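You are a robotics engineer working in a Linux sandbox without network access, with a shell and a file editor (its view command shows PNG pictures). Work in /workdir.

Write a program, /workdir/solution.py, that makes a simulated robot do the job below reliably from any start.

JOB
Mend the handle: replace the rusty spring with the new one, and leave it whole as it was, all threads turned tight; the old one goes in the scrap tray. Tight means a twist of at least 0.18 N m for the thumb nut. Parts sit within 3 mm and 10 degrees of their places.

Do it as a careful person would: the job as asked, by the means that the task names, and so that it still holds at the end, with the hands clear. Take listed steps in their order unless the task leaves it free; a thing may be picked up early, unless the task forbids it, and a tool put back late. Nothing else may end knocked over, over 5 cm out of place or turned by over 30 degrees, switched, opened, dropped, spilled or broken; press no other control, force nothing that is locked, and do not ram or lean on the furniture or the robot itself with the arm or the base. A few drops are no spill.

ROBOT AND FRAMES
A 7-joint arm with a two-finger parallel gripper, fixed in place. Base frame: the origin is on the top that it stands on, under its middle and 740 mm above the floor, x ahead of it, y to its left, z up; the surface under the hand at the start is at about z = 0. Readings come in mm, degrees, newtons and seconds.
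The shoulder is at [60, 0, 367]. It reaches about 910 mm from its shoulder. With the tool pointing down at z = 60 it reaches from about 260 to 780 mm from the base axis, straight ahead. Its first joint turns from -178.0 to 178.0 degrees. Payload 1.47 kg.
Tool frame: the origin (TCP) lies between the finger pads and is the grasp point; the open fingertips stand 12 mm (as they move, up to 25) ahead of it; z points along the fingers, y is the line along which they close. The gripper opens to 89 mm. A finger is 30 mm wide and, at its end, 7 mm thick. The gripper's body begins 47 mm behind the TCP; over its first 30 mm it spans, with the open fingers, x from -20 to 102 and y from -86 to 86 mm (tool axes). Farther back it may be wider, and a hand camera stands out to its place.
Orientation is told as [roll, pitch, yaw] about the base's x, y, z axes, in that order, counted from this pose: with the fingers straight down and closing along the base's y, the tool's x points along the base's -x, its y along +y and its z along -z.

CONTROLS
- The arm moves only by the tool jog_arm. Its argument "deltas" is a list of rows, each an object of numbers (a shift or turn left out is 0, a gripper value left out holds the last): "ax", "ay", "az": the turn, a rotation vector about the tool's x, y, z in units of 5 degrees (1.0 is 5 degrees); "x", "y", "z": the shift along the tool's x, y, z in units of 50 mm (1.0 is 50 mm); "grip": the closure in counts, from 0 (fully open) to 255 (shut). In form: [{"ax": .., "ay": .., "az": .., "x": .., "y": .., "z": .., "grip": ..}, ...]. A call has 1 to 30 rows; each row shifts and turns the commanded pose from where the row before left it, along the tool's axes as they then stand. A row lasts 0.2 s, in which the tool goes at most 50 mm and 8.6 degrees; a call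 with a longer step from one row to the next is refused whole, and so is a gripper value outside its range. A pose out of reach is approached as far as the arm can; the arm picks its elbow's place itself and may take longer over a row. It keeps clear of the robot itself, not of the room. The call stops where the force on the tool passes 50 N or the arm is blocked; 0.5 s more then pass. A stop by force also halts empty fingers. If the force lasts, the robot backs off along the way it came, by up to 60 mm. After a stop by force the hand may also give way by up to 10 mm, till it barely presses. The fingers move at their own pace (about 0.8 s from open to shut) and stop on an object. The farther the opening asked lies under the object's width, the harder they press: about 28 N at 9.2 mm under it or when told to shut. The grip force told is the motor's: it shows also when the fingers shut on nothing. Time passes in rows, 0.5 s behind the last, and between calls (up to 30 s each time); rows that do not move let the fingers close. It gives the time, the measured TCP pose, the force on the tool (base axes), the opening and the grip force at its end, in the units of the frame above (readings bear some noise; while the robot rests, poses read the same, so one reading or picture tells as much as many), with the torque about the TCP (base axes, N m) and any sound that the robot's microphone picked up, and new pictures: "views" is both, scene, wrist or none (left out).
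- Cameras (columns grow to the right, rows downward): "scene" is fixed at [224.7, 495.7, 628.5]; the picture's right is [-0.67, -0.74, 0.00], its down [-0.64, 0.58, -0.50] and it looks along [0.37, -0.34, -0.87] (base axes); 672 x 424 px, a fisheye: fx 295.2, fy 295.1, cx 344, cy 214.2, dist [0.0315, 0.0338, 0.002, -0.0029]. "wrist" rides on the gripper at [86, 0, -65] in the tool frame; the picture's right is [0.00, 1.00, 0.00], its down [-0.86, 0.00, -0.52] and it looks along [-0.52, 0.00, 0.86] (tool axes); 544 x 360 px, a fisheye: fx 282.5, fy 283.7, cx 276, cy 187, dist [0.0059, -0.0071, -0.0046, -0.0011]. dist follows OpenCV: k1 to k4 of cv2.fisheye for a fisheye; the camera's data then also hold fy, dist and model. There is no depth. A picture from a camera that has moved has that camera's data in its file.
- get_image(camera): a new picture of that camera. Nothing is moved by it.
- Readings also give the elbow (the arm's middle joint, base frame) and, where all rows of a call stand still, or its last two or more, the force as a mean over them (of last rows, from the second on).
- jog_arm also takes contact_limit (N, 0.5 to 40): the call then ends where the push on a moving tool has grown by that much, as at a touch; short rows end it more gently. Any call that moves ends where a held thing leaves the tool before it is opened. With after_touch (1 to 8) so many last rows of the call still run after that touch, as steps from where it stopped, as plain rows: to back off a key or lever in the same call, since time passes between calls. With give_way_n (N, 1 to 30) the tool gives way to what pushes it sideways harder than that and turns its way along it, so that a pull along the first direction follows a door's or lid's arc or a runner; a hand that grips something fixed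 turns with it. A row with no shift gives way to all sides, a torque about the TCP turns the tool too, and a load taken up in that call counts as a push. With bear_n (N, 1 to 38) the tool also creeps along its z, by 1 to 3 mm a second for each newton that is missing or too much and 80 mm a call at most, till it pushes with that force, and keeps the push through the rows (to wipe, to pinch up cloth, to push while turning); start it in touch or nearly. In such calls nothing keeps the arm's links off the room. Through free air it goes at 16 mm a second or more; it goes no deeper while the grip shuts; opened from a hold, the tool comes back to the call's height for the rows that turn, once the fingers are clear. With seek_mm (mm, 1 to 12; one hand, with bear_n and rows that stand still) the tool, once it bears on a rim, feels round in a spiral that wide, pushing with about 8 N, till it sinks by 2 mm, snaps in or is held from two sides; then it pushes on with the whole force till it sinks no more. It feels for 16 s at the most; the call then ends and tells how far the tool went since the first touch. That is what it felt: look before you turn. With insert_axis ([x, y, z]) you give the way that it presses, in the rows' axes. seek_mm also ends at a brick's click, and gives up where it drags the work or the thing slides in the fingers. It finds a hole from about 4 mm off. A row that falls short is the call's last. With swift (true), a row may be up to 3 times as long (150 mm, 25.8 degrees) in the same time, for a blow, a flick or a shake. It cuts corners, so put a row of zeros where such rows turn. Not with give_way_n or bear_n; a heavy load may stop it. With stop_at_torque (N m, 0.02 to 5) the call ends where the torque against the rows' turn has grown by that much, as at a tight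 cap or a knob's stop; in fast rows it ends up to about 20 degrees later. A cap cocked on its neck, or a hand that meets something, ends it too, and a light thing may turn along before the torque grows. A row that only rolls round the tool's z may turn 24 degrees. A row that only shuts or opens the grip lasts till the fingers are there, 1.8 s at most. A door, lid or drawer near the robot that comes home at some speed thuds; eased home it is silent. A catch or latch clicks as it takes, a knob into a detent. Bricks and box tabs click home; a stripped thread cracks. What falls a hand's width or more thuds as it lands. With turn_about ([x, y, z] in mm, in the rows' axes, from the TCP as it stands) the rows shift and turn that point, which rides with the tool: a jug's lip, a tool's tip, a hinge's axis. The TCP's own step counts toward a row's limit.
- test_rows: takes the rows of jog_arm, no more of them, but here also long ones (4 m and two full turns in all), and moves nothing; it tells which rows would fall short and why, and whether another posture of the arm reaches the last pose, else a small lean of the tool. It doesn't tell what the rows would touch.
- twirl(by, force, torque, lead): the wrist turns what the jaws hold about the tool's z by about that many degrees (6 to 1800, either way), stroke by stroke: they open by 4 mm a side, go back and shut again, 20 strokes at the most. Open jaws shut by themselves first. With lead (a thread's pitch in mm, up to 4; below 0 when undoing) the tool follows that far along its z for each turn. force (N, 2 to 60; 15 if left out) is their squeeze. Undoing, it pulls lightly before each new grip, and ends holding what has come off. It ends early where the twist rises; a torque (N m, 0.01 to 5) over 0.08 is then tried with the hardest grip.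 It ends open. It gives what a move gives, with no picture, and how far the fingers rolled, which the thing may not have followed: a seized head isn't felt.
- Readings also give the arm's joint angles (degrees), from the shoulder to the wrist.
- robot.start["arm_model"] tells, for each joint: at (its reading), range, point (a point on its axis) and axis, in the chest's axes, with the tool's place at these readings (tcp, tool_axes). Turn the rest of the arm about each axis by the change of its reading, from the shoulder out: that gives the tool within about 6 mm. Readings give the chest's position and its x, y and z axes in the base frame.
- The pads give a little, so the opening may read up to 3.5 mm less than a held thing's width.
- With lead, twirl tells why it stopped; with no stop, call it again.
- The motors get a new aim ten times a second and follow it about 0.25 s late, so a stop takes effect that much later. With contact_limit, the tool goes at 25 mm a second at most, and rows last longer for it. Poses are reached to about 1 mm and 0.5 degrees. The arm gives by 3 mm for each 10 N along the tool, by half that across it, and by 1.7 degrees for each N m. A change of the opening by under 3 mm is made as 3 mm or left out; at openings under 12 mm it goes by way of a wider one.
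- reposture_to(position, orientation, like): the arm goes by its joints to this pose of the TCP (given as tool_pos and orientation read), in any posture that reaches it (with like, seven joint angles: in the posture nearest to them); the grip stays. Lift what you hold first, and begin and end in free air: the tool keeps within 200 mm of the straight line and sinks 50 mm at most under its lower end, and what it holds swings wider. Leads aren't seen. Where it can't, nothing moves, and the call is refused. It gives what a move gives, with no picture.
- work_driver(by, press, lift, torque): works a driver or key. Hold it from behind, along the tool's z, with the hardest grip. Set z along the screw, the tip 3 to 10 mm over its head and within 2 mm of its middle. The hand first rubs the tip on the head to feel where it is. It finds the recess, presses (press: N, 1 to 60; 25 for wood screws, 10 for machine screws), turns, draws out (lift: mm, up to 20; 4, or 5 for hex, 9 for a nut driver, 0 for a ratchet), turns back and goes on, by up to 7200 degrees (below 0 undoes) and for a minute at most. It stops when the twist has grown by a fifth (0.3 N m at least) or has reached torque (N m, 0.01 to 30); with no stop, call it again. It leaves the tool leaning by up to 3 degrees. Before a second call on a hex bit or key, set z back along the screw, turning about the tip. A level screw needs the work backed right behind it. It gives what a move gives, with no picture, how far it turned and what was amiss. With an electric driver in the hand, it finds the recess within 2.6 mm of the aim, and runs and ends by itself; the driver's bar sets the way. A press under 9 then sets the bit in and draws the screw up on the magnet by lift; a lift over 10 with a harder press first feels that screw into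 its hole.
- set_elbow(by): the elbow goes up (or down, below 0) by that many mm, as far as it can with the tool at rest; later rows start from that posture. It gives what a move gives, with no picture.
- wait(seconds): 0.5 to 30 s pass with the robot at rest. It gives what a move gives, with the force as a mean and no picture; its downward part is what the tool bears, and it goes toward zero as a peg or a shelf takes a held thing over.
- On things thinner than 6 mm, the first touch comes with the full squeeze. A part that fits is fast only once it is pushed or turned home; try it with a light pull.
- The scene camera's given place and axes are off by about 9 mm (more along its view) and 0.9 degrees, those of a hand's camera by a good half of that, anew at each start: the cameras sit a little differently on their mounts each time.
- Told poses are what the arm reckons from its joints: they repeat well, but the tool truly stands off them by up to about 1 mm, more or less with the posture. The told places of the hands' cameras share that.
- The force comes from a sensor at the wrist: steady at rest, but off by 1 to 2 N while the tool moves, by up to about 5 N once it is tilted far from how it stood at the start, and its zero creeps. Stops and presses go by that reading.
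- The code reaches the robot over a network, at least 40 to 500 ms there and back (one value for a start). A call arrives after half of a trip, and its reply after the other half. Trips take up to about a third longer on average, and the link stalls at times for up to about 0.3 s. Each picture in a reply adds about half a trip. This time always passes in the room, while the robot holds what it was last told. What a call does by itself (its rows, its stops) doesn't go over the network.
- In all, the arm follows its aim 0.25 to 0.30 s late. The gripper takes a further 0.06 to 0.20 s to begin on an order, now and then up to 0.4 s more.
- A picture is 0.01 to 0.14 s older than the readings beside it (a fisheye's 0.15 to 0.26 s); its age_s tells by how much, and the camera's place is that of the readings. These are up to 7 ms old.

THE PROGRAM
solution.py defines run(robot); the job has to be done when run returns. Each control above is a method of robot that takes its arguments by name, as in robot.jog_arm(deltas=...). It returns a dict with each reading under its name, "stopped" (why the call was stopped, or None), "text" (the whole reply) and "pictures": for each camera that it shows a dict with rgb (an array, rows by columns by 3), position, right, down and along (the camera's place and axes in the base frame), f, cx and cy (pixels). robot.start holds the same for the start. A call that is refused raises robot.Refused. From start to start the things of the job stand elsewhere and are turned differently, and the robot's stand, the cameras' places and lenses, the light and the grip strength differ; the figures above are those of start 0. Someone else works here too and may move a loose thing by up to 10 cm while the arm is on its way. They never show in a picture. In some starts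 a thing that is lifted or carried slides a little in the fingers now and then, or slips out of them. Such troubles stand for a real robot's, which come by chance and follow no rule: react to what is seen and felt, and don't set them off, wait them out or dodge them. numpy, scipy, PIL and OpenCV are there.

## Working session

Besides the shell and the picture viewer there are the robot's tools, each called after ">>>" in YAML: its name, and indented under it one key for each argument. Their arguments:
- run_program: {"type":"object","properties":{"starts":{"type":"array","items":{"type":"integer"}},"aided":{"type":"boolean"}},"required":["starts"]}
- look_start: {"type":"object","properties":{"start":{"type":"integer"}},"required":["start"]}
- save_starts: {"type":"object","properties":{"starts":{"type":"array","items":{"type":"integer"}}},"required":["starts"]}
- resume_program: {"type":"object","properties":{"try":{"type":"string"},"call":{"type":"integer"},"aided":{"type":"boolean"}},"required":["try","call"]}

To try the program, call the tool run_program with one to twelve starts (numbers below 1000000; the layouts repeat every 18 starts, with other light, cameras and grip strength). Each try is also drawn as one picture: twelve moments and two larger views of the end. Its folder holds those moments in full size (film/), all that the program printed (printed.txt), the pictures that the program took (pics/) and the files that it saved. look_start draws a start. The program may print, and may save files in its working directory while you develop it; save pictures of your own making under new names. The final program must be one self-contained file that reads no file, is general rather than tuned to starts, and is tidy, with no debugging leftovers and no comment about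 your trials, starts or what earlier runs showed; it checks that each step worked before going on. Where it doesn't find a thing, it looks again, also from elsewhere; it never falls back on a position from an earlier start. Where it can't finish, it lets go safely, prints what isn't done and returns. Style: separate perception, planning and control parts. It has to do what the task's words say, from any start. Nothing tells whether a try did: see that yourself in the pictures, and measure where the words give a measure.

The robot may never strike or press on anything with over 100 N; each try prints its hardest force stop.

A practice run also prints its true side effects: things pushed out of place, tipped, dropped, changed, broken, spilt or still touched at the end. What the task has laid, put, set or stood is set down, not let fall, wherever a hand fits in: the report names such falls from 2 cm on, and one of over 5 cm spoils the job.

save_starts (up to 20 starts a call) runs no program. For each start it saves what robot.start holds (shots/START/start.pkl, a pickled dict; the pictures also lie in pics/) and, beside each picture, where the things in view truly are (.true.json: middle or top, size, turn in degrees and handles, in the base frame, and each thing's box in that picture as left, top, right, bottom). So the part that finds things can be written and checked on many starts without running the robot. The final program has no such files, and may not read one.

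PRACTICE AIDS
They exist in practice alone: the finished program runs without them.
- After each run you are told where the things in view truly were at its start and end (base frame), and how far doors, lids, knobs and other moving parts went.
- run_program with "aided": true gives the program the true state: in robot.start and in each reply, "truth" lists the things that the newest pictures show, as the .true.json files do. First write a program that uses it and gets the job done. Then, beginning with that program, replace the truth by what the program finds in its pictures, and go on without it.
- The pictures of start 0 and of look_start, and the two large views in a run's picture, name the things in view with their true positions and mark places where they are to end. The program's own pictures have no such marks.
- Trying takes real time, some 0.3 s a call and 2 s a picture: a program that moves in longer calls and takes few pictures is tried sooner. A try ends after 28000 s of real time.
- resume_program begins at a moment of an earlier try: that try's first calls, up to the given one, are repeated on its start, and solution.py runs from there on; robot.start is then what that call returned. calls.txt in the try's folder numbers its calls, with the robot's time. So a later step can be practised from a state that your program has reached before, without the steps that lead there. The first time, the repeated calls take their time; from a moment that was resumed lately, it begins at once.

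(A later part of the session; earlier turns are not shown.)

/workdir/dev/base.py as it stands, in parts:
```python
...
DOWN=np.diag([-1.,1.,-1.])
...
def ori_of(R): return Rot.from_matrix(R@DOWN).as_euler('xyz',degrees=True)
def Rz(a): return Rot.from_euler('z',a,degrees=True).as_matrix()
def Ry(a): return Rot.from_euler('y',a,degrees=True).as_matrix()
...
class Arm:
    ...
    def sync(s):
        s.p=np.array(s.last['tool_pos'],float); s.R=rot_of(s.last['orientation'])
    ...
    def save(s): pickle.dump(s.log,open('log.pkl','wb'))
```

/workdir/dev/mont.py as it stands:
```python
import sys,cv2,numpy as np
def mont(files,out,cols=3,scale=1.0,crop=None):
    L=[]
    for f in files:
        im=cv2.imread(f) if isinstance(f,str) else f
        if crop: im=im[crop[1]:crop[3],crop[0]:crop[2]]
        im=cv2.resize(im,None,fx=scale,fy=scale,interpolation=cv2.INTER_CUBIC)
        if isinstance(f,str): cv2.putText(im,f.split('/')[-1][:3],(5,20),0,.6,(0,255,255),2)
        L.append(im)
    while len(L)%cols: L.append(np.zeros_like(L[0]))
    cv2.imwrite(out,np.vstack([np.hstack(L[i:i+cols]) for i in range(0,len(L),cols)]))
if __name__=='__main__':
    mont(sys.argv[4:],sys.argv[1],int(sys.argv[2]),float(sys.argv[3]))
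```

View /workdir/pics/m1.png

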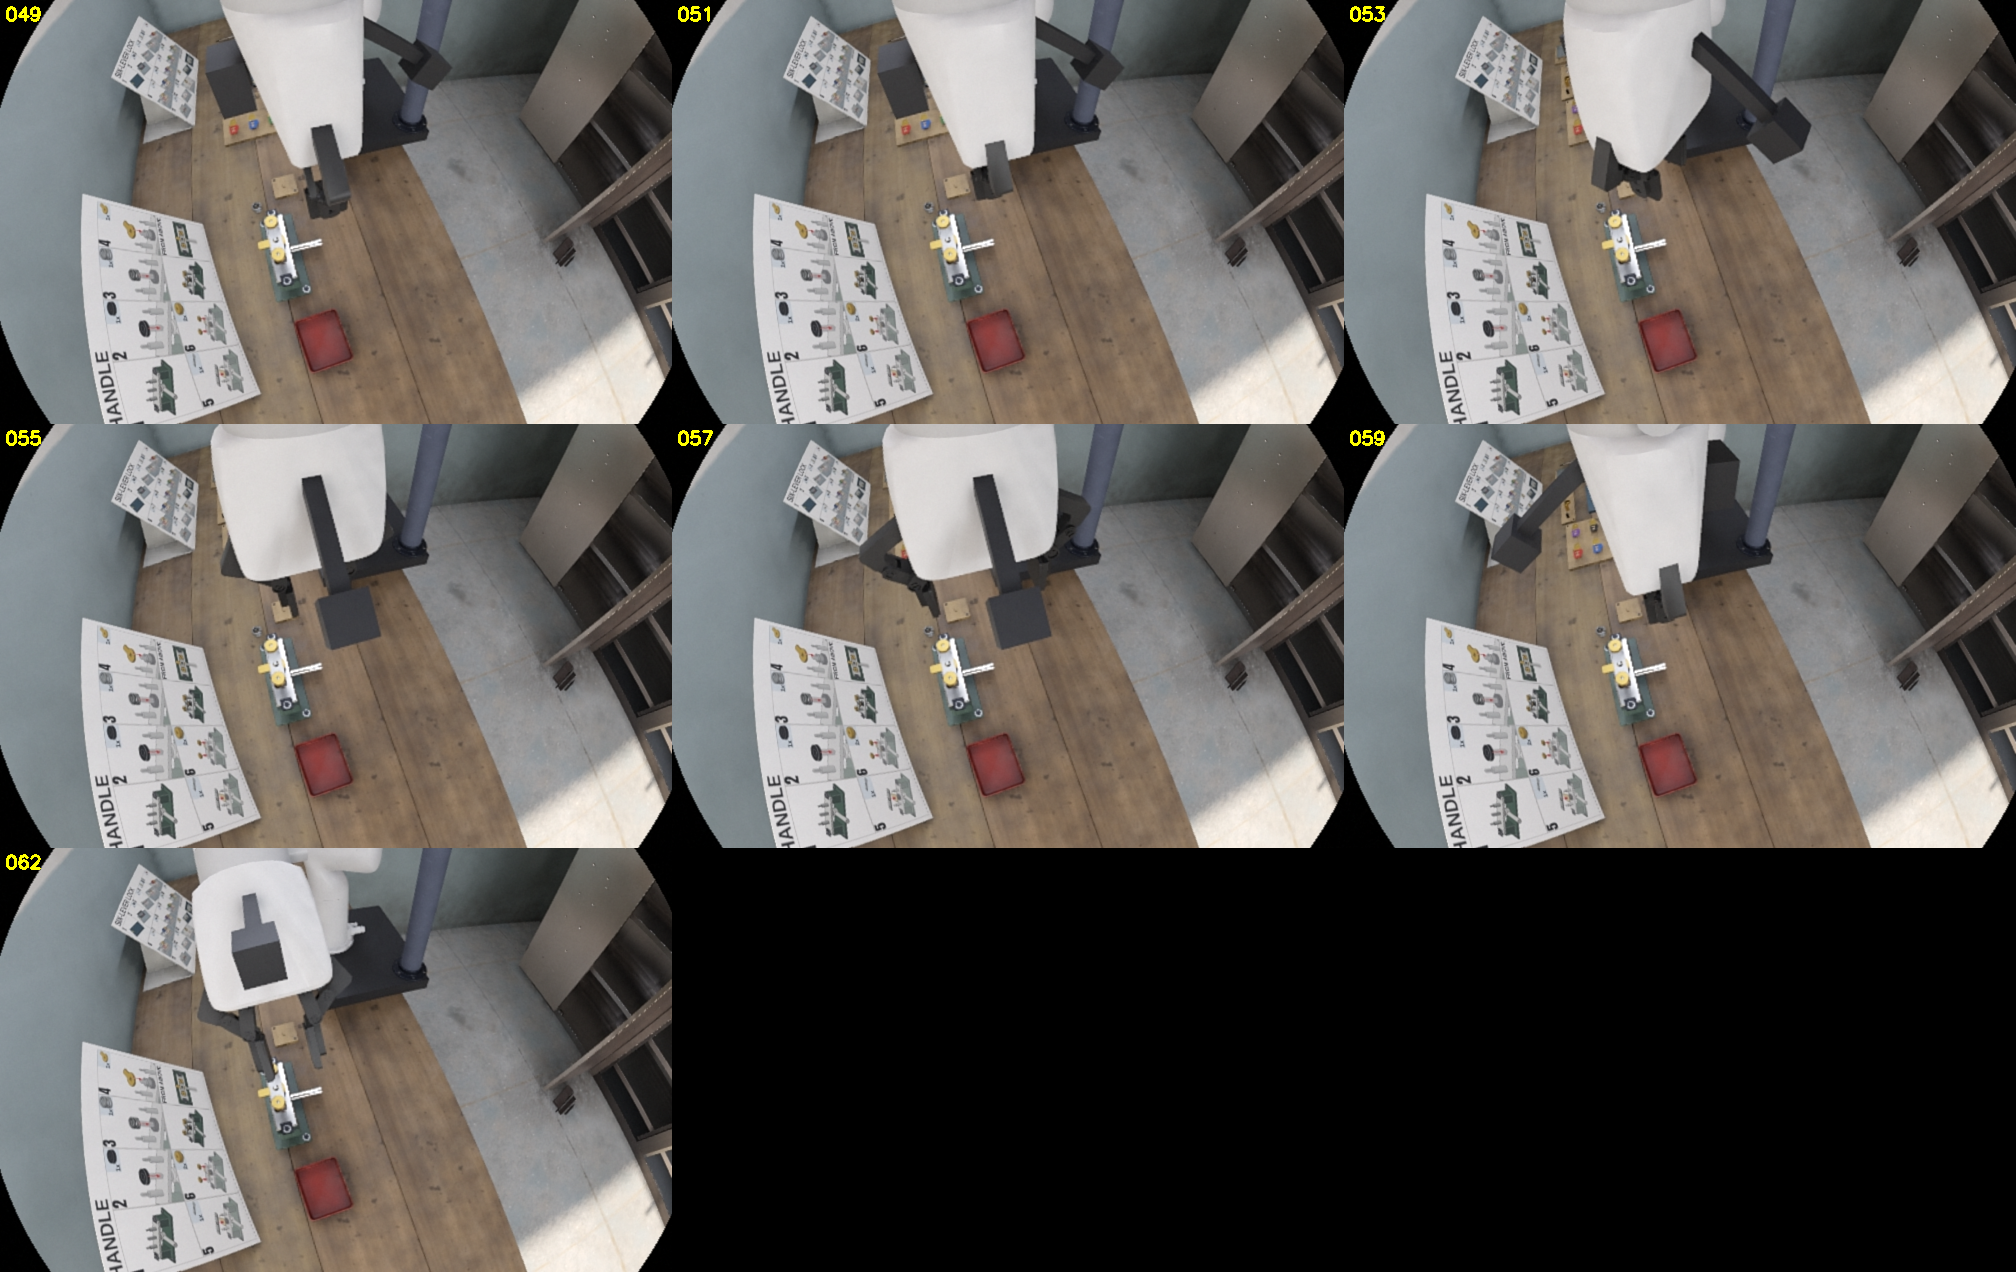

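```bash
cd /workdir; cat > dev/aid.py <<'E'
def short(r):
    ex=[l for l in r['text'].split('\n') if not l.startswith(('chest','elbow','truth','time_s','tool_pos','orient','contact_f','wrist_t','finger_g','grasp_f','joint','mean f'))]
    return f"t{r['time_s']} p{r['tool_pos']} o{r['orientation']} F{r['contact_force']} T{r['wrist_torque']} gap{r['finger_gap']} g{r['grasp_force']} j7 {r['joint angles'][6]} "+' | '.join(ex)[:260]
def cnt(gap): return int(round(np.clip((88.9-gap)/0.349,0,255)))
class Aid(Arm):
    def setup(s,O,yaw): s.O=np.array(O,float); s.A=Rz(yaw); s.yaw=yaw
    def W(s,u,v,z): return s.O+s.A@np.array([u,v,z])
    def Rr(s,az): return s.A@Rz(az)@DOWN
    def go(s,p,R=None,step=40,turn=8,grip=None,tag='',**kw):
        R=s.R if R is None else R; p=np.array(p,float)
        rows=s.rows(p,R,step,turn)
        if grip is not None: rows[0]['grip']=grip
        for i in range(0,len(rows),30):
            s.last=s.r.jog_arm(deltas=rows[i:i+30],**kw)
            if s.last['stopped']: print(tag,'STOP',short(s.last)); s.sync(); return s.last
        s.p,s.R=p,R
        if tag: print(tag,short(s.last))
        return s.last
    def fix(s,p,R=None):
        R=s.R if R is None else R
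        s.go(p,R)
        for i in range(3):
            s.sync()
            if np.linalg.norm((s.p-p)[:2])<.5: break
            s.go(p,R)
    def grip(s,gap,tag='grip'):
        s.last=s.r.jog_arm(deltas=[dict(grip=cnt(gap)),{},{}]); print(tag,short(s.last)); return s.last
    def down(s,z,lim=4,tag='down'): return s.go([s.p[0],s.p[1],z],step=2,contact_limit=lim,tag=tag)
    def up(s,dz,step=5,tag=''): return s.go(s.p+[0,0,dz],step=step,tag=tag)
    def pic(s,tag=''):
        r=s.r.jog_arm(deltas=[{}],views='wrist'); r['tag']=tag; s.log.append(r)
        print('PIC',tag,[(t['name'],t.get('centre'),t['yaw'],t.get('tilt')) for t in r['truth'] if t['name'] in('thumb nut','bridge plate','latch tongue','new spring','rusty spring')]); return r
    def twirl(s,**k):
        s.last=s.r.twirl(**k); print('twirl',k,short(s.last)); s.sync(); return s.last
    def near(s,az):
        cur=ori_of(s.R)[2]-s.yaw
        return az+180*round(((cur-az+180)%360-180)/180)
E
cat dev/base.py dev/aid.py > solution.py; cat >> solution.py <<'E'
def run(robot):
    a=Aid(robot); a.setup((283,390,0),-90); W=a.W
    a.go(W(0,0,250),a.Rr(45),grip=cnt(42))
    park={-36:(-110,-110),36:(-60,-110)}
    for u in (-36,36):
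        a.go(W(u,0,160),a.Rr(0)); a.fix(W(u,0,140)); a.down(121.5); a.pic('nut before')
        for i in range(5):
            r=a.twirl(by=-1800,lead=-1.25,force=20)
            a.pic('nut twirled')
            if r['finger_gap']<30: break
        a.up(15); a.up(20); a.pic('nut held')
        a.go(W(*park[u],170),a.Rr(90)); a.go(W(*park[u],40)); a.down(15); a.grip(42); a.up(20); a.pic('nut parked'); a.up(130,40)
    a.go(W(0,0,160),a.Rr(0),grip=cnt(36)); a.pic('bridge above')
    a.fix(W(0,0,128)); a.down(108,2); a.up(.7); a.grip(0); a.pic('bridge gripped'); a.up(16,2,'lift'); a.up(30); a.pic('bridge held')
    a.go(W(-90,-170,160)); a.go(W(-90,-170,36)); a.down(15); a.grip(38); a.up(20); a.pic('bridge parked'); a.up(130,40)
    a.go(W(0,0,160),a.Rr(90),grip=cnt(43)); a.pic('tongue above')
    a.fix(W(0,0,132)); a.down(109,2); a.pic('tongue pre'); a.grip(0); a.pic('tongue gripped'); a.up(20,2,'lift'); a.up(30); a.pic('tongue held')
    a.go(W(-170,-120,160)); a.go(W(-170,-120,36)); a.down(15); a.grip(46); a.up(20); a.pic('tongue parked'); a.up(130,40)
    a.go(W(0,0,160),a.Rr(90),grip=cnt(36)); a.pic('spring above')
    a.fix(W(0,0,132)); a.down(98,2); a.grip(0); a.pic('spring gripped'); a.up(36,2,'lift'); a.up(30); a.pic('spring held')
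    a.go(W(-205,-35,160)); a.go(W(-205,-35,45)); a.down(15); a.grip(36); a.up(20); a.pic('spring scrapped'); a.up(130,40)
    a.go(W(0,0,160),a.Rr(90)); a.pic('bare')
    a.go(W(0,-45,140),a.A@Rz(90)@Ry(-35)@DOWN,grip=0); a.pic('bare side')
    a.go(W(0,45,130),a.A@Rz(90)@Ry(25)@DOWN,grip=0); a.pic('bare top')
    a.go(W(0,0,160),a.Rr(90))
    a.save()
E
```

```text
(no output)
```

>>> run_program:
  starts: [2]
  aided: true

```text
start 2: the program ran to its end; ended at 519 s after 107 calls; force stops 0; side effects: none; picture: runs/006_start2/film.png
truly, at the start (base frame, mm): new spring middle [322.0, 250.0, 8.0], turned -151.0 degrees; latch tongue middle [293.0, 390.0, 87.0], turned -90.0 degrees; bridge plate middle [283.0, 390.0, 92.0], turned -90.0 degrees; thumb nut middle [283.0, 426.0, 102.0], turned -90.0 degrees; thumb nut middle [283.0, 354.0, 102.0], turned -90.0 degrees; handle scrap top [248.0, 595.0, 4.0], turned -87.0 degrees; handle leaflet middle [530.0, 475.0, 133.0], turned -81.0 degrees
truly, at the end (base frame, mm): spring seat middle [283.0, 390.0, 65.0], turned -90.0 degrees; new spring middle [322.0, 250.0, 8.0], turned -151.0 degrees; latch tongue middle [259.0, 595.0, 6.0], turned -89.0 degrees; bridge plate middle [113.0, 480.0, 2.0], turned -90.0 degrees; thumb nut middle [173.0, 500.0, 8.0], turned -2.0 degrees; thumb nut middle [174.0, 450.0, 8.0], turned -2.0 degrees; rusty spring middle [283.0, 390.0, 77.0], turned -90.0 degrees; handle scrap top [248.0, 595.0, 4.0], turned -87.0 degrees; scrap tray middle [248.0, 595.0, 12.0], turned -87.0 degrees; handle leaflet middle [530.0, 475.0, 133.0], turned -81.0 degrees; blue lock lever middle [290.0, -42.0, 23.0], turned -90.0 degrees
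ommanded pose now lies on the row's line, as far along as the tool got
grip t486.4 p[282.9, 390.0, 106.8] o[0.0, 0.0, 0.1] F[-0.2, -0.1, 1.2] T[0.07, -0.02, 0.01] gap35.7 g27.1 j7 -91.0 
PIC spring gripped [('new spring', [322.0, 250.0, 8.0], -151.0, 0), ('latch tongue', [293.0, 390.0, 87.0], -90.0, 0), ('bridge plate', [113.0, 480.0, 2.0], -90.0, 0), ('thumb nut', [173.0, 500.0, 8.0], -2.0, 0), ('thumb nut', [174.0, 450.0, 8.0], -2.0, 0), ('rusty spring', [283.0, 390.0, 77.0], -90.0, 0)]
lift t491.5 p[282.7, 389.7, 142.4] o[0.0, 0.0, 0.1] F[-0.1, -0.1, -0.3] T[0.04, 0.0, -0.01] gap35.7 g28.3 j7 -95.7 
PIC spring held [('new spring', [322.0, 250.0, 8.0], -151.0, 0), ('latch tongue', [293.0, 390.0, 152.0], -90.0, 0), ('bridge plate', [113.0, 480.0, 2.0], -90.0, 0), ('thumb nut', [173.0, 500.0, 8.0], -2.0, 0), ('thumb nut', [174.0, 450.0, 8.0], -2.0, 0), ('rusty spring', [283.0, 390.0, 77.0], -90.0, 0)]
down STOP t501.2 p[248.5, 595.8, 28.5] o[0.0, 0.0, 0.1] F[0.0, -0.2, 0.5] T[0.05, 0.01, 0.02] gap35.7 g27.9 j7 -83.8 stopped in row 12: the force on the tool changed by as much as was asked; the commanded pose now lies on the row's line, as far along as the tool got
grip t503.8 p[248.4, 595.1, 28.5] o[0.0, 0.0, 0.1] F[-0.2, -0.5, 2.3] T[0.03, -0.01, 0.03] gap36.5 g0.1 j7 -83.7 
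PIC spring scrapped [('new spring', [322.0, 250.0, 8.0], -151.0, 0), ('latch tongue', [259.0, 595.0, 6.0], -89.0, 0), ('bridge plate', [113.0, 480.0, 2.0], -90.0, 0), ('thumb nut', [173.0, 500.0, 8.0], -2.0, 0), ('thumb nut', [174.0, 450.0, 8.0], -2.0, 0), ('rusty spring', [283.0, 390.0, 77.0], -90.0, 0)]
PIC bare [('new spring', [322.0, 250.0, 8.0], -151.0, 0), ('latch tongue', [259.0, 595.0, 6.0], -89.0, 0), ('bridge plate', [113.0, 480.0, 2.0], -90.0, 0), ('thumb nut', [173.0, 500.0, 8.0], -2.0, 0), ('thumb nut', [174.0, 450.0, 8.0], -2.0, 0), ('rusty spring', [283.0, 390.0, 77.0], -90.0, 0)]
PIC bare side [('new spring', [322.0, 250.0, 8.0], -151.0, 0), ('latch tongue', [259.0, 595.0, 6.0], -89.0, 0), ('bridge plate', [113.0, 480.0, 2.0], -90.0, 0), ('thumb nut', [173.0, 500.0, 8.0], -2.0, 0), ('thumb nut', [174.0, 450.0, 8.0], -2.0, 0), ('rusty spring', [283.0, 390.0, 77.0], -90.0, 0)]
PIC bare top [('new spring', [322.0, 250.0, 8.0], -151.0, 0), ('latch tongue', [259.0, 595.0, 6.0], -89.0, 0), ('bridge plate', [113.0, 480.0, 2.0], -90.0, 0), ('thumb nut', [173.0, 500.0, 8.0], -2.0, 0), ('thumb nut', [174.0, 450.0, 8.0], -2.0, 0), ('rusty spring', [283.0, 390.0, 77.0], -90.0, 0)]
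```

```bash
cd /workdir; grep -v "^PIC" runs/006_start2/printed.txt | sed "s/the commanded pose now.*//; s/stopped in row.*asked/touch/; s/'by'//; s/'lead'//; s/'force'//" | cut -c1-220 | head -42; F=(runs/006_start2/pics/*wrist.png); echo ${#F[@]}; python3 dev/mont.py pics/m1.png 4 .9 ${F[@]: -16}
```

```text
down t7.3 p[283.4, 426.1, 121.7] o[-0.2, 0.1, -90.1] F[-0.1, 0.0, 0.1] T[0.01, -0.02, 0.0] gap42.2 g0.0 j7 -21.9 
twirl {: -1800, : -1.25, : 20} t73.6 p[282.6, 426.4, 125.0] o[-0.3, 0.5, 79.9] F[-0.2, -0.1, -0.2] T[0.02, -0.04, -0.01] gap40.7 g0.1 j7 -166.3 fingers rolled: -890.0 | strokes: 6
twirl {: -1800, : -1.25, : 20} t147.1 p[282.4, 426.3, 127.3] o[-1.0, 0.1, 79.8] F[0.1, -0.1, 0.0] T[0.02, 0.02, 0.0] gap40.7 g0.0 j7 -163.9 fingers rolled: -900.0 | strokes: 6
twirl {: -1800, : -1.25, : 20} t191.8 p[282.4, 426.0, 133.8] o[-0.7, 0.0, 80.0] F[-0.1, 0.1, -0.4] T[0.01, -0.01, -0.01] gap27.0 g27.9 j7 -164.6 fingers rolled: -540.0 | strokes: 4 | stopped: it has come off its thread a
down STOP t202.8 p[173.3, 500.5, 29.2] o[0.0, -0.1, 0.3] F[-0.1, -0.5, 1.0] T[0.01, -0.02, 0.01] gap27.0 g28.3 j7 -71.8 touch; 
grip t204.5 p[173.3, 500.5, 29.2] o[0.0, -0.1, 0.3] F[-0.2, -0.2, 0.4] T[0.02, -0.03, 0.01] gap42.2 g0.1 j7 -71.7 
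down t217.4 p[282.8, 354.4, 121.0] o[-0.2, 0.0, -90.0] F[-0.1, -0.2, 0.5] T[0.03, 0.0, 0.0] gap42.2 g0.0 j7 -19.0 
twirl {: -1800, : -1.25, : 20} t283.9 p[282.6, 354.3, 124.1] o[-0.6, 0.0, 80.2] F[-0.1, -0.1, 0.4] T[0.03, -0.01, 0.0] gap40.7 g0.2 j7 -168.4 fingers rolled: -890.0 | strokes: 6
twirl {: -1800, : -1.25, : 20} t358.3 p[282.7, 353.5, 127.6] o[0.1, -0.2, 80.7] F[-0.2, -0.2, 0.6] T[0.04, -0.04, -0.01] gap40.7 g0.0 j7 -170.3 fingers rolled: -900.0 | strokes: 6
twirl {: -1800, : -1.25, : 20} t403.9 p[282.6, 353.1, 133.9] o[0.0, -0.1, 80.3] F[-0.4, -0.1, 0.1] T[0.04, -0.06, -0.01] gap27.0 g27.8 j7 -168.5 fingers rolled: -540.0 | strokes: 4 | stopped: it has come off its thread a
down STOP t414.9 p[173.2, 450.1, 29.1] o[-0.1, 0.1, 0.3] F[-0.3, -0.4, 0.9] T[0.01, -0.05, 0.01] gap27.0 g27.9 j7 -66.5 touch; 
grip t416.6 p[173.2, 450.1, 29.1] o[-0.1, 0.1, 0.3] F[-0.2, -0.1, 0.5] T[0.03, -0.04, 0.01] gap42.2 g0.1 j7 -66.5 
down STOP t430.2 p[283.0, 389.9, 112.9] o[-0.1, 0.0, -90.1] F[-0.2, 0.1, 1.4] T[0.01, -0.06, 0.0] gap36.1 g0.4 j7 -10.5 touch; 
grip t432.9 p[282.7, 390.3, 114.0] o[0.0, 0.0, -90.1] F[-0.7, -1.2, 4.8] T[-0.04, -0.01, 0.0] gap25.8 g27.4 j7 -10.5 
lift t436.2 p[283.0, 389.4, 129.2] o[0.0, 0.0, -90.0] F[-0.7, 0.3, 0.0] T[0.05, -0.02, 0.01] gap25.8 g28.0 j7 -12.6 
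down STOP t444.1 p[112.8, 479.4, 25.1] o[0.0, 0.0, -90.1] F[-0.1, -0.7, 0.9] T[0.06, 0.0, 0.01] gap25.8 g28.5 j7 23.1 touch; 
grip t445.6 p[112.8, 479.4, 25.0] o[0.0, 0.0, -90.1] F[-0.1, -0.1, 0.6] T[0.03, -0.01, 0.01] gap38.0 g0.0 j7 23.1 
down STOP t458.7 p[283.3, 389.5, 122.0] o[-0.1, 0.0, 0.2] F[-0.1, 0.1, 1.0] T[0.03, -0.01, 0.0] gap43.3 g0.3 j7 -92.0 touch; 
grip t461.4 p[283.0, 390.0, 122.3] o[0.0, 0.0, 0.2] F[-0.2, 2.6, 0.4] T[0.04, 0.0, 0.01] gap5.7 g27.7 j7 -91.9 
lift STOP t463.8 p[283.4, 389.7, 131.8] o[-0.1, 0.0, 0.2] F[-0.1, -0.1, 0.0] T[0.03, -0.01, 0.0] gap0.0 g21.2 j7 -93.2 stopped in row 5: the held thing left the tool; the commanded pose is now the measured one
down STOP t472.1 p[162.4, 560.6, 24.3] o[-0.2, 0.0, 0.2] F[-0.1, -0.4, 0.8] T[0.01, -0.01, 0.0] gap0.0 g21.4 j7 -70.8 touch; 
grip t473.9 p[162.4, 560.6, 24.2] o[-0.1, 0.0, 0.2] F[-0.3, -0.1, 0.2] T[0.04, -0.03, 0.01] gap45.6 g0.0 j7 -70.8 
down STOP t484.8 p[282.9, 390.0, 106.6] o[0.0, 0.0, 0.1] F[-0.2, -0.1, 0.9] T[0.03, -0.02, 0.0] gap35.7 g0.1 j7 -91.0 touch; 
grip t486.4 p[282.9, 390.0, 106.8] o[0.0, 0.0, 0.1] F[-0.2, -0.1, 1.2] T[0.07, -0.02, 0.01] gap35.7 g27.1 j7 -91.0 
lift t491.5 p[282.7, 389.7, 142.4] o[0.0, 0.0, 0.1] F[-0.1, -0.1, -0.3] T[0.04, 0.0, -0.01] gap35.7 g28.3 j7 -95.7 
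down STOP t501.2 p[248.5, 595.8, 28.5] o[0.0, 0.0, 0.1] F[0.0, -0.2, 0.5] T[0.05, 0.01, 0.02] gap35.7 g27.9 j7 -83.8 touch; 
grip t503.8 p[248.4, 595.1, 28.5] o[0.0, 0.0, 0.1] F[-0.2, -0.5, 2.3] T[0.03, -0.01, 0.03] gap36.5 g0.1 j7 -83.7 
29
```

View /workdir/pics/m1.png

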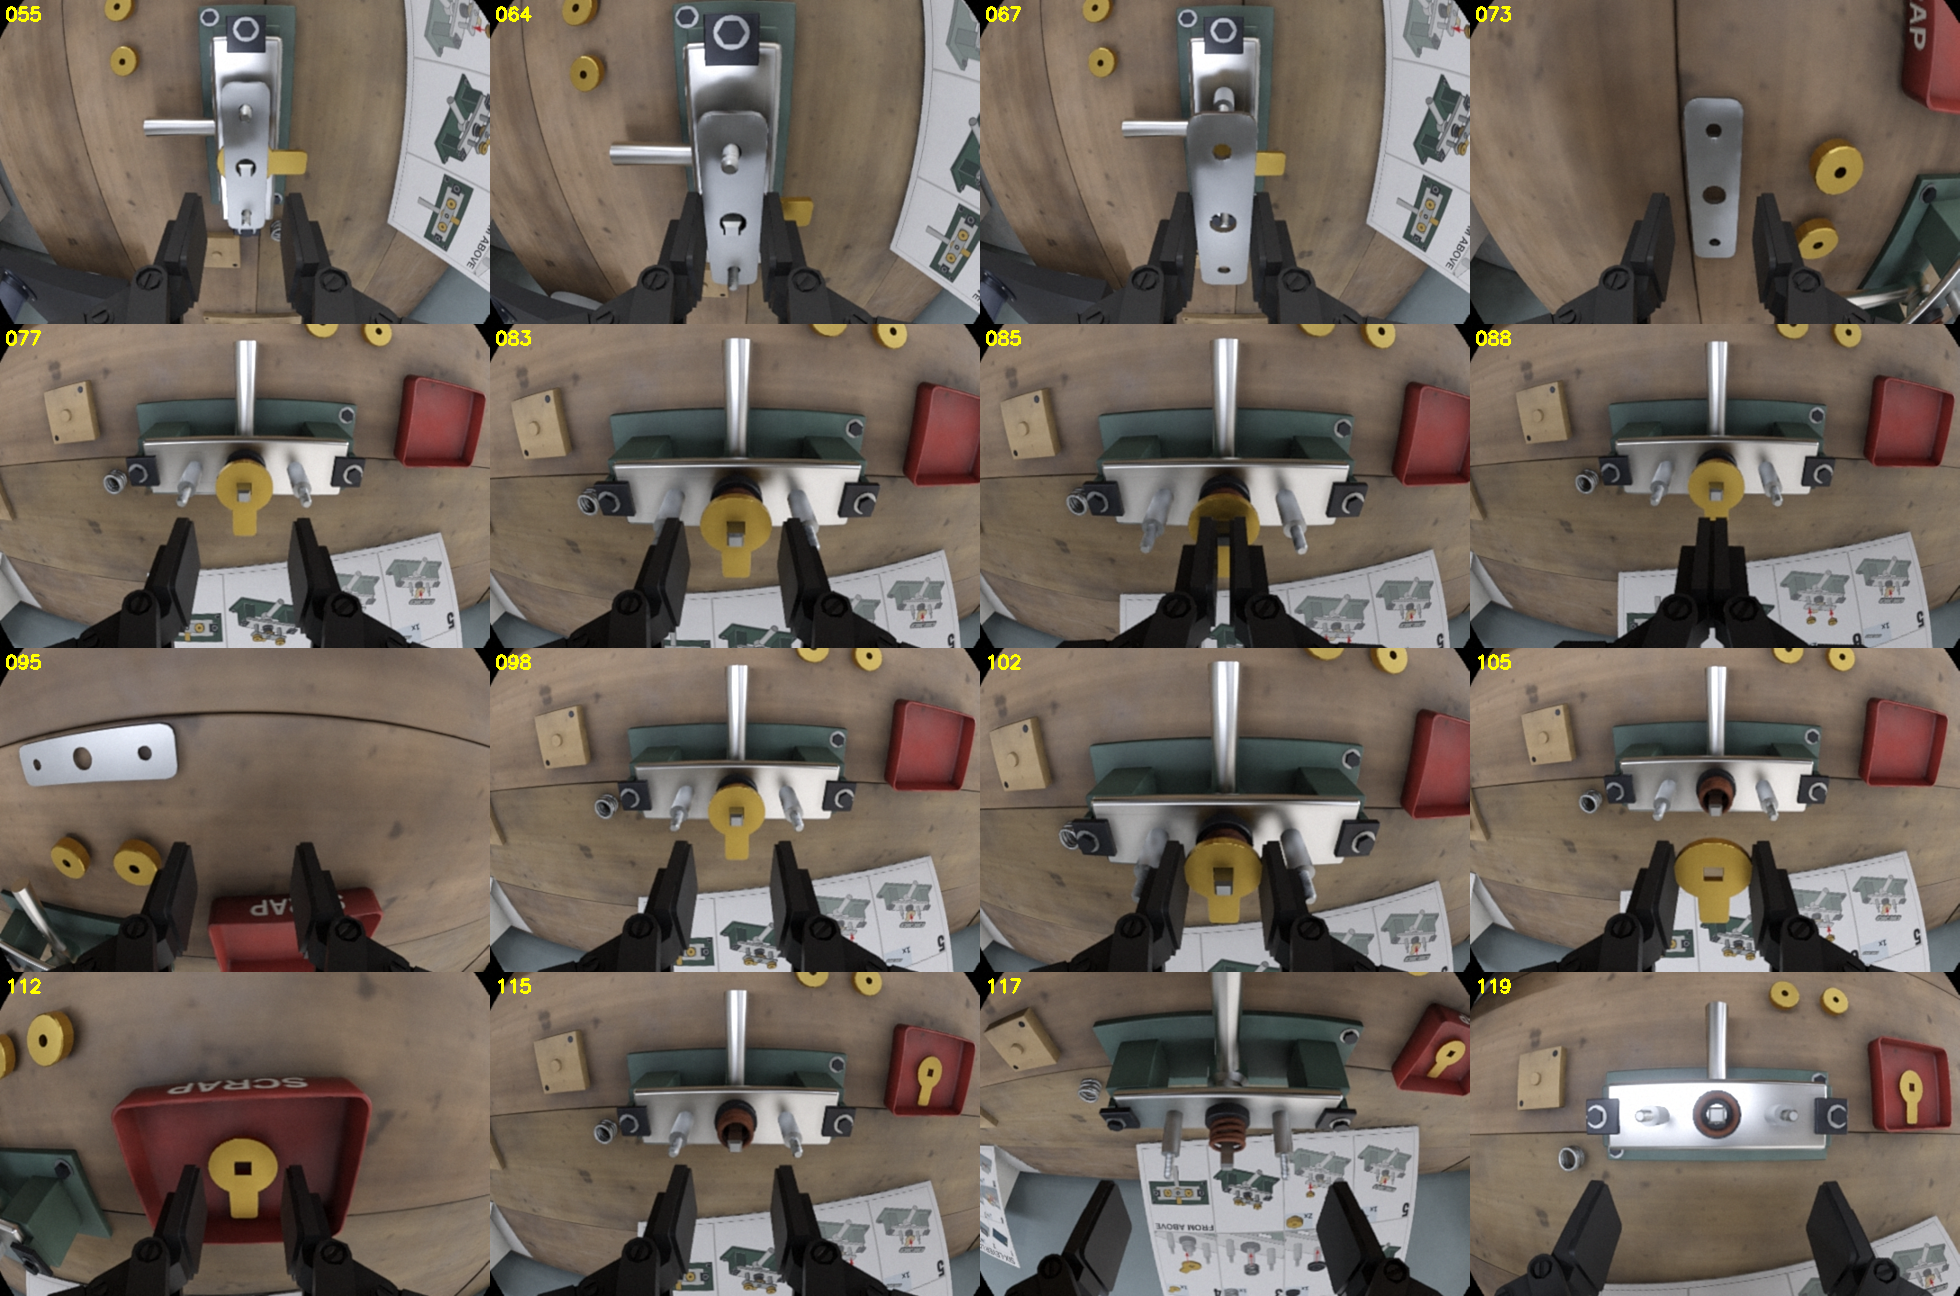

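```bash
cd /workdir; grep -n "44[4-9]\.\|45[0-3]\." runs/006_start2/calls.txt; cat dev/base.py dev/aid.py > solution.py; cat >> solution.py <<'E'
def run(robot):
    a=Aid(robot); a.setup((283,390,0),-90); W=a.W
    a.go(np.array([a.p[0],a.p[1],170]))
    a.go(W(0,10,160),a.Rr(0),grip=cnt(66)); a.pic('tongue above')
    a.fix(W(0,10,128)); a.down(106.5,2); a.pic('tongue pre'); a.grip(0); a.pic('tongue gripped'); a.up(20,2,'lift'); a.up(30); a.pic('tongue held')
    a.go(W(-190,-150,160)); a.go(W(-190,-150,36)); a.down(15); a.grip(66); a.up(20); a.pic('tongue parked'); a.up(130,40)
    a.go(W(0,0,160),a.Rr(0),grip=cnt(38)); a.pic('spring above')
    a.fix(W(0,0,132)); a.down(98,2); a.grip(0); a.pic('spring gripped'); a.up(36,2,'lift'); a.up(30); a.pic('spring held')
    a.go(W(-205,-35,160)); a.go(W(-205,-35,45)); a.down(15); a.grip(36); a.up(20); a.pic('spring scrapped'); a.up(130,40)
    a.go(W(0,0,160),a.Rr(0)); a.pic('bare')
    a.go(W(140,39,160),a.Rr(90)); a.go(W(140,39,70));a.pic('new above'); a.fix(W(140,39,50)); a.down(28); a.grip(0); a.pic('new gripped'); a.up(130,20); a.pic('new held')
    a.go(W(0,0,160),a.Rr(0)); a.fix(W(0,0,135)); a.down(90); a.grip(36); a.up(40); a.pic('new placed'); a.up(30)
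    a.go(W(-190,-150,160),grip=cnt(66)); a.fix(W(-190,-150,50)); a.down(22); a.grip(0); a.pic('tongue regripped'); a.up(130,20)
    a.go(W(0,10,160)); a.fix(W(0,10,128)); a.pic('tongue over')
    a.save()
E
```

```text
60:60 444.1 s jog_arm
61:61 445.6 s jog_arm
62:62 447.0 s jog_arm
63:63 447.8 s jog_arm
64:64 449.3 s jog_arm
65:65 452.4 s jog_arm
66:66 453.2 s jog_arm
```

>>> resume_program:
  try: "006_start2"
  call: 64
  aided: true

```text
start 2: the program ran to its end; ended at 564 s after 74 calls; force stops 0; side effects: hd cam is still touched; picture: runs/007_start2/film.png
truly, at the start (base frame, mm): new spring middle [322.0, 250.0, 8.0], turned -151.0 degrees; latch tongue middle [293.0, 390.0, 87.0], turned -90.0 degrees; bridge plate middle [283.0, 390.0, 92.0], turned -90.0 degrees; thumb nut middle [283.0, 426.0, 102.0], turned -90.0 degrees; thumb nut middle [283.0, 354.0, 102.0], turned -90.0 degrees; handle scrap top [248.0, 595.0, 4.0], turned -87.0 degrees; handle leaflet middle [530.0, 475.0, 133.0], turned -81.0 degrees
truly, at the end (base frame, mm): spring seat middle [283.0, 390.0, 65.0], turned -90.0 degrees; new spring middle [283.0, 390.0, 77.0], turned 112.0 degrees; latch tongue middle [294.0, 389.0, 107.0], turned -90.0 degrees; bridge plate middle [113.0, 480.0, 2.0], turned -90.0 degrees; thumb nut middle [173.0, 500.0, 8.0], turned -2.0 degrees; thumb nut middle [174.0, 450.0, 8.0], turned -2.0 degrees; rusty spring middle [249.0, 596.0, 12.0], turned -90.0 degrees; handle scrap top [248.0, 595.0, 4.0], turned -87.0 degrees; scrap tray middle [248.0, 595.0, 12.0], turned -87.0 degrees; handle leaflet middle [530.0, 475.0, 133.0], turned -81.0 degrees; blue lock lever middle [290.0, -42.0, 23.0], turned -90.0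 degrees; red lock lever middle [351.0, -42.0, 23.0], turned -90.0 degrees; green lock lever middle [230.0, -42.0, 23.0], turned -90.0 degrees
0, 0), ('latch tongue', [134.0, 579.0, 2.0], -90.0, 0), ('bridge plate', [113.0, 480.0, 2.0], -90.0, 0), ('thumb nut', [173.0, 500.0, 8.0], -2.0, 0), ('thumb nut', [174.0, 450.0, 8.0], -2.0, 0)]
down t520.1 p[321.9, 249.8, 28.1] o[0.0, -0.1, 0.1] F[0.1, -0.1, 0.2] T[0.04, 0.02, 0.01] gap36.1 g0.0 j7 -98.7 
grip t522.0 p[321.9, 249.8, 28.2] o[0.0, -0.2, 0.1] F[0.0, -0.3, 0.3] T[0.04, 0.01, 0.01] gap22.8 g28.1 j7 -98.7 
PIC new gripped [('new spring', [322.0, 250.0, 8.0], -152.0, 0), ('latch tongue', [134.0, 579.0, 2.0], -90.0, 0), ('bridge plate', [113.0, 480.0, 2.0], -90.0, 0), ('thumb nut', [173.0, 500.0, 8.0], -2.0, 0), ('thumb nut', [174.0, 450.0, 8.0], -2.0, 0)]
PIC new held [('new spring', [322.0, 250.0, 139.0], -152.0, 0), ('latch tongue', [134.0, 579.0, 2.0], -90.0, 0), ('bridge plate', [113.0, 480.0, 2.0], -90.0, 0), ('thumb nut', [173.0, 500.0, 8.0], -2.0, 0), ('thumb nut', [174.0, 450.0, 8.0], -2.0, 0), ('rusty spring', [249.0, 596.0, 12.0], -90.0, 0)]
down STOP t536.9 p[283.0, 389.7, 96.9] o[0.3, -0.4, -89.8] F[0.1, 0.1, 0.6] T[0.03, 0.03, -0.01] gap22.4 g27.6 j7 -7.5 stopped in row 21: the force on the tool changed by as much as was asked; the commanded pose now lies on the row's line, as far along as the tool got
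grip t538.7 p[283.0, 389.6, 96.8] o[0.3, -0.4, -89.8] F[0.1, 0.0, 0.3] T[0.02, 0.02, 0.0] gap35.7 g0.1 j7 -7.5 
PIC new placed [('new spring', [283.0, 390.0, 77.0], 112.0, 0), ('latch tongue', [134.0, 579.0, 2.0], -90.0, 0), ('bridge plate', [113.0, 480.0, 2.0], -90.0, 0), ('thumb nut', [173.0, 500.0, 8.0], -2.0, 0), ('thumb nut', [174.0, 450.0, 8.0], -2.0, 0), ('rusty spring', [249.0, 596.0, 12.0], -90.0, 0)]
down t552.9 p[133.0, 579.9, 22.1] o[0.2, -0.4, -89.7] F[0.0, 0.0, 0.4] T[0.01, 0.0, 0.01] gap65.7 g0.2 j7 15.5 
grip t554.5 p[133.5, 579.9, 22.2] o[0.2, -0.4, -90.2] F[0.0, -0.3, 0.3] T[0.04, 0.01, 0.01] gap55.9 g27.7 j7 15.9 
PIC tongue regripped [('new spring', [283.0, 390.0, 77.0], 112.0, 0), ('latch tongue', [134.0, 580.0, 2.0], -90.0, 0), ('bridge plate', [113.0, 480.0, 2.0], -90.0, 0), ('thumb nut', [173.0, 500.0, 8.0], -2.0, 0), ('thumb nut', [174.0, 450.0, 8.0], -2.0, 0), ('rusty spring', [249.0, 596.0, 12.0], -90.0, 0)]
PIC tongue over [('new spring', [283.0, 390.0, 77.0], 112.0, 0), ('latch tongue', [294.0, 389.0, 107.0], -90.0, 0), ('bridge plate', [113.0, 480.0, 2.0], -90.0, 0), ('thumb nut', [173.0, 500.0, 8.0], -2.0, 0), ('thumb nut', [174.0, 450.0, 8.0], -2.0, 0), ('rusty spring', [249.0, 596.0, 12.0], -90.0, 0)]
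```

```bash
cd /workdir; tail -2 runs/007_start2/calls.txt; cp runs/007_start2/log.pkl dev/log007.pkl; cat dev/base.py dev/aid.py > solution.py; cat >> solution.py <<'E'
def run(robot):
    a=Aid(robot); a.setup((283,390,0),-90); W=a.W
    def loc(): return np.round(a.A.T@(np.array(a.last['tool_pos'])-a.O),1)
    for du,dv in ((0,0),(-1,0),(1,0),(0,1),(0,-1),(0,-2),(2,0),(-2,0)):
        a.fix(W(du,10+dv,126)); l=loc(); a.down(104,3,tag=''); print('tongue',du,dv,l,loc(),a.last['contact_force']); a.go([a.p[0],a.p[1],126],step=3)
    a.fix(W(2,12,126)); a.down(104,3); print(loc())
    a.last=robot.jog_arm(deltas=[{}]*10,bear_n=6,seek_mm=4); print('seek',loc(),a.last['text']); a.sync(); a.pic('seeked')
    a.down(100,3); a.grip(66); a.up(30); a.pic('tongue placed'); a.go([a.p[0],a.p[1],160])
    a.go(W(-90,-170,160),grip=cnt(38)); a.fix(W(-90,-170,45)); a.down(20,2); a.up(.5); a.grip(0); a.pic('bridge regripped'); a.up(130,20); a.go(W(0,0,160))
    for du,dv in ((0,0),(-1,0),(1,0),(0,1),(0,-1),(0,2),(2,0),(-2,0)):
        a.fix(W(du,dv,133)); l=loc(); a.down(110,3,tag=''); print('bridge',du,dv,l,loc(),a.last['contact_force']); a.go([a.p[0],a.p[1],133],step=3)
    a.fix(W(2,2,133)); a.down(110,3); print(loc())
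    a.last=robot.jog_arm(deltas=[{}]*10,bear_n=6,seek_mm=4); print('seek',loc(),a.last['text']); a.sync(); a.pic('seeked')
    a.down(105,3); a.grip(38); a.up(30); a.pic('bridge placed'); a.go([a.p[0],a.p[1],160])
    a.go(W(-110,-110,160),grip=cnt(42)); a.fix(W(-110,-110,55)); a.down(28); a.grip(0); a.pic('nut regripped'); a.up(130,20); a.go(W(-36,0,160))
    for du,dv in ((0,0),(-1,0),(1,0),(0,1),(0,-1),(0,2),(2,0),(3,0),(0,0)):
        a.fix(W(-36+du,dv,137)); l=loc(); a.down(120,3,tag=''); print('nut',du,dv,l,loc(),a.last['contact_force']); 
        a.go([a.p[0],a.p[1],137],step=3)
    a.down(120,3)
    a.save()
E
```

```text
137 562.8 s jog_arm
138 563.6 s jog_arm
```

>>> resume_program:
  try: "007_start2"
  call: 138
  aided: true

```text
start 2: the program ran to its end; ended at 744 s after 144 calls; force stops 0; side effects: hd nut0 is still touched; picture: runs/008_start2/film.png
truly, at the start (base frame, mm): new spring middle [322.0, 250.0, 8.0], turned -151.0 degrees; latch tongue middle [293.0, 390.0, 87.0], turned -90.0 degrees; bridge plate middle [283.0, 390.0, 92.0], turned -90.0 degrees; thumb nut middle [283.0, 426.0, 102.0], turned -90.0 degrees; thumb nut middle [283.0, 354.0, 102.0], turned -90.0 degrees; handle scrap top [248.0, 595.0, 4.0], turned -87.0 degrees; handle leaflet middle [530.0, 475.0, 133.0], turned -81.0 degrees
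truly, at the end (base frame, mm): latch tongue middle [293.0, 390.0, 87.0], turned -90.0 degrees; bridge plate middle [283.0, 390.0, 92.0], turned -90.0 degrees; thumb nut middle [283.0, 426.0, 107.0], turned -2.0 degrees; thumb nut middle [174.0, 450.0, 8.0], turned -2.0 degrees; rusty spring middle [249.0, 596.0, 12.0], turned -90.0 degrees; handle scrap top [248.0, 595.0, 4.0], turned -87.0 degrees; scrap tray middle [248.0, 595.0, 12.0], turned -87.0 degrees; handle leaflet middle [530.0, 475.0, 133.0], turned -81.0 degrees
7 -9.5 stopped in row 7: the force on the tool changed by as much as was asked; the commanded pose now lies on the row's line, as far along as the tool got
nut 1 0 [-35.8  -0.6 136.7] [-35.6  -0.7 128.8] [0.0, -0.3, 0.9]
 STOP t722.7 p[284.3, 425.8, 134.6] o[0.7, -0.4, -89.5] F[0.1, 0.3, 0.7] T[0.0, 0.0, 0.0] gap27.0 g27.4 j7 -10.2 stopped in row 4: the force on the tool changed by as much as was asked; the commanded pose now lies on the row's line, as far along as the tool got
nut 0 1 [-35.4   1.1 138.2] [-35.8   1.3 134.6] [0.1, 0.3, 0.7]
 STOP t726.1 p[282.4, 425.6, 128.7] o[0.7, -0.4, -89.5] F[0.2, -0.5, 0.2] T[-0.05, -0.03, 0.0] gap27.0 g27.8 j7 -9.5 stopped in row 6: the force on the tool changed by as much as was asked; the commanded pose now lies on the row's line, as far along as the tool got
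nut 0 -1 [-36.3  -0.8 137.2] [-35.6  -0.6 128.7] [0.2, -0.5, 0.2]
 STOP t729.6 p[284.7, 426.2, 134.8] o[0.7, -0.4, -89.5] F[0.1, 0.3, 0.7] T[-0.01, 0.0, 0.0] gap27.0 g27.7 j7 -10.3 stopped in row 4: the force on the tool changed by as much as was asked; the commanded pose now lies on the row's line, as far along as the tool got
nut 0 2 [-35.8   1.6 137.9] [-36.2   1.7 134.8] [0.1, 0.3, 0.7]
 STOP t732.5 p[282.9, 423.8, 134.7] o[0.7, -0.4, -89.5] F[0.1, 0.1, 0.5] T[0.05, 0.01, 0.0] gap27.0 g28.0 j7 -10.3 stopped in row 3: the force on the tool changed by as much as was asked; the commanded pose now lies on the row's line, as far along as the tool got
nut 2 0 [-33.9  -0.3 137.1] [-3.380e+01 -1.000e-01  1.347e+02] [0.1, 0.1, 0.5]
 STOP t738.0 p[283.0, 422.9, 134.7] o[0.7, -0.4, -89.5] F[-0.2, -0.1, 0.5] T[0.02, -0.01, 0.01] gap27.0 g27.9 j7 -10.4 stopped in row 4: the force on the tool changed by as much as was asked; the commanded pose now lies on the row's line, as far along as the tool got
nut 3 0 [-32.6  -0.5 137. ] [-32.9   0.  134.7] [-0.2, -0.1, 0.5]
 STOP t740.9 p[282.8, 425.7, 133.6] o[0.7, -0.4, -89.5] F[0.1, 0.2, -0.3] T[-0.03, 0.01, 0.0] gap27.0 g28.2 j7 -10.0 stopped in row 4: the force on the tool changed by as much as was asked; the commanded pose now lies on the row's line, as far along as the tool got
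nut 0 0 [-3.620e+01 -1.000e-01  1.372e+02] [-35.7  -0.2 133.6] [0.1, 0.2, -0.3]
down STOP t743.8 p[282.3, 425.6, 128.9] o[0.7, -0.4, -89.5] F[0.1, -0.4, 0.5] T[-0.01, 0.01, 0.01] gap27.0 g28.1 j7 -9.6 stopped in row 6: the force on the tool changed by as much as was asked; the commanded pose now lies on the row's line, as far along as the tool got
```

```bash
cd /workdir; grep -v "^PIC\|^ STOP\|^chest\|^elbow\|^joint" runs/008_start2/printed.txt | sed "s/the commanded pose now.*//; s/stopped in row.*asked/touch/" | cut -c1-300
```

```text
tongue 0 0 [  0.4  10.3 126.1] [  0.2  10.1 107.4] [-0.3, -0.2, 0.6]
tongue -1 0 [ -0.7  10.2 126. ] [ -0.6   9.8 119.7] [-0.2, -0.4, 0.2]
tongue 1 0 [  1.2   9.4 125.8] [  0.4   9.7 114. ] [0.1, 0.6, -0.6]
tongue 0 1 [  0.4  11.3 126.1] [  0.3  11.3 121.1] [0.1, 0.1, 0.5]
tongue 0 -1 [  0.2   9.4 126. ] [  0.    9.1 107.1] [-0.1, 0.2, 0.7]
tongue 0 -2 [ -0.2   8.4 125.8] [  0.2   9.1 111.2] [1.0, -0.3, -0.5]
tongue 2 0 [  1.8  10.4 126.3] [  1.7  10.  121.1] [0.4, 0.1, 0.6]
tongue -2 0 [ -2.   10.4 125.7] [ -2.1  10.2 121.1] [0.2, -0.1, 0.4]
down STOP t607.9 p[294.7, 388.3, 121.2] o[0.4, -0.4, -89.7] F[-0.1, -0.2, 0.5] T[0.03, 0.01, 0.0] gap55.9 g27.9 j7 -12.1 touch; 
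[  1.7  11.7 121.2]
seek [ -0.3   9.4 106.9] time_s: 614.1
tool_pos: [292.4, 390.3, 106.9]
orientation: [0.6, -0.4, -89.6]
contact_force: [0.0, -0.2, 0.7]
mean force: [0.22, -0.52, 4.06]
wrist_torque: [0.02, 0.06, -0.01]
finger_gap: 55.9
grasp_force: 27.6
the tool went since the first touch: [-2.4, 1.6, -14.1]
stopped in row 10: it sank and bears again, or is held from two sides; the commanded pose is now the measured one
down STOP t616.0 p[292.7, 390.7, 106.9] o[0.6, -0.4, -89.6] F[0.1, -0.3, 0.5] T[0.04, 0.04, -0.01] gap55.9 g27.6 j7 -9.9 touch; 
grip t617.6 p[292.6, 390.7, 106.9] o[0.6, -0.4, -89.6] F[0.1, 0.0, 0.1] T[0.02, 0.03, -0.01] gap65.7 g0.1 j7 -9.9 
down STOP t629.2 p[113.0, 479.7, 24.7] o[0.6, -0.3, -89.6] F[0.1, -0.3, 0.7] T[0.03, 0.01, 0.01] gap37.6 g0.0 j7 23.5 touch; 
grip t631.6 p[113.0, 479.9, 25.5] o[0.6, -0.2, -89.6] F[-0.2, -0.1, 0.4] T[0.05, 0.0, 0.01] gap25.8 g28.3 j7 23.4 
bridge 0 0 [-1.00e-01  4.00e-01  1.33e+02] [ -0.2  -0.7 120. ] [-0.4, 1.2, -0.9]
bridge -1 0 [ -0.8   0.4 133.2] [-6.000e-01 -1.000e-01  1.303e+02] [-0.3, -0.2, -0.6]
bridge 1 0 [  1.1   0.4 132.7] [  0.6   0.3 131. ] [-0.2, 0.0, 0.2]
bridge 0 1 [ -0.2   1.  132.8] [ -1.5   1.  131.1] [-0.4, 0.1, 0.3]
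bridge 0 -1 [  0.5  -0.6 132.7] [ -0.5  -0.8 130.2] [0.1, 0.7, -0.7]
bridge 0 2 [ -0.2   2.2 133.1] [ -0.4   2.4 131.4] [0.0, 0.3, 0.6]
bridge 2 0 [  1.8  -0.2 133.1] [  1.3  -0.6 131.1] [-0.3, -0.4, -0.1]
bridge -2 0 [ -1.7  -0.3 133.4] [ -1.4  -0.4 115.4] [-0.3, -0.4, 0.5]
down STOP t676.8 p[285.0, 388.6, 131.1] o[1.1, -0.5, -89.6] F[-0.1, 0.3, 0.4] T[0.01, -0.01, 0.0] gap25.8 g27.8 j7 -12.4 touch; 
[  1.4   2.  131.1]
seek [ -0.8  -0.3 115. ] time_s: 682.3
tool_pos: [282.7, 390.8, 115.0]
orientation: [0.7, -0.4, -89.5]
contact_force: [-0.6, -0.1, 1.2]
mean force: [-0.45, -0.4, 3.88]
wrist_torque: [-0.08, -0.04, -0.01]
finger_gap: 25.8
grasp_force: 28.1
the tool went since the first touch: [-2.5, 1.8, -16.2]
stopped in row 10: it sank and bears again, or is held from two sides; the commanded pose is now the measured one
down STOP t684.3 p[282.7, 390.9, 115.0] o[0.7, -0.4, -89.5] F[-0.4, 0.0, 0.6] T[0.05, -0.04, 0.01] gap25.8 g28.0 j7 -10.5 touch; 
grip t686.0 p[282.8, 390.9, 115.0] o[0.7, -0.4, -89.5] F[-0.4, 0.1, 0.4] T[0.01, -0.06, 0.0] gap38.4 g0.1 j7 -10.5 
down t696.4 p[174.2, 500.0, 28.5] o[0.7, -0.4, -89.5] F[-0.1, 0.1, 0.4] T[0.01, -0.01, 0.0] gap42.6 g0.0 j7 13.7 
grip t698.1 p[174.2, 499.9, 28.5] o[0.7, -0.4, -89.5] F[-0.3, 0.1, 0.6] T[0.03, -0.02, 0.0] gap27.0 g27.6 j7 13.7 
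nut 0 0 [-35.7   0.4 137.4] [-3.540e+01 -1.000e-01  1.333e+02] [-0.5, 0.1, -0.2]
nut -1 0 [-36.8  -0.4 136.8] [-36.6  -0.2 134.1] [-0.1, 0.0, 0.7]
nut 1 0 [-35.8  -0.6 136.7] [-35.6  -0.7 128.8] [0.0, -0.3, 0.9]
nut 0 1 [-35.4   1.1 138.2] [-35.8   1.3 134.6] [0.1, 0.3, 0.7]
nut 0 -1 [-36.3  -0.8 137.2] [-35.6  -0.6 128.7] [0.2, -0.5, 0.2]
nut 0 2 [-35.8   1.6 137.9] [-36.2   1.7 134.8] [0.1, 0.3, 0.7]
nut 2 0 [-33.9  -0.3 137.1] [-3.380e+01 -1.000e-01  1.347e+02] [0.1, 0.1, 0.5]
nut 3 0 [-32.6  -0.5 137. ] [-32.9   0.  134.7] [-0.2, -0.1, 0.5]
nut 0 0 [-3.620e+01 -1.000e-01  1.372e+02] [-35.7  -0.2 133.6] [0.1, 0.2, -0.3]
down STOP t743.8 p[282.3, 425.6, 128.9] o[0.7, -0.4, -89.5] F[0.1, -0.4, 0.5] T[-0.01, 0.01, 0.01] gap27.0 g28.1 j7 -9.6 touch; 
```

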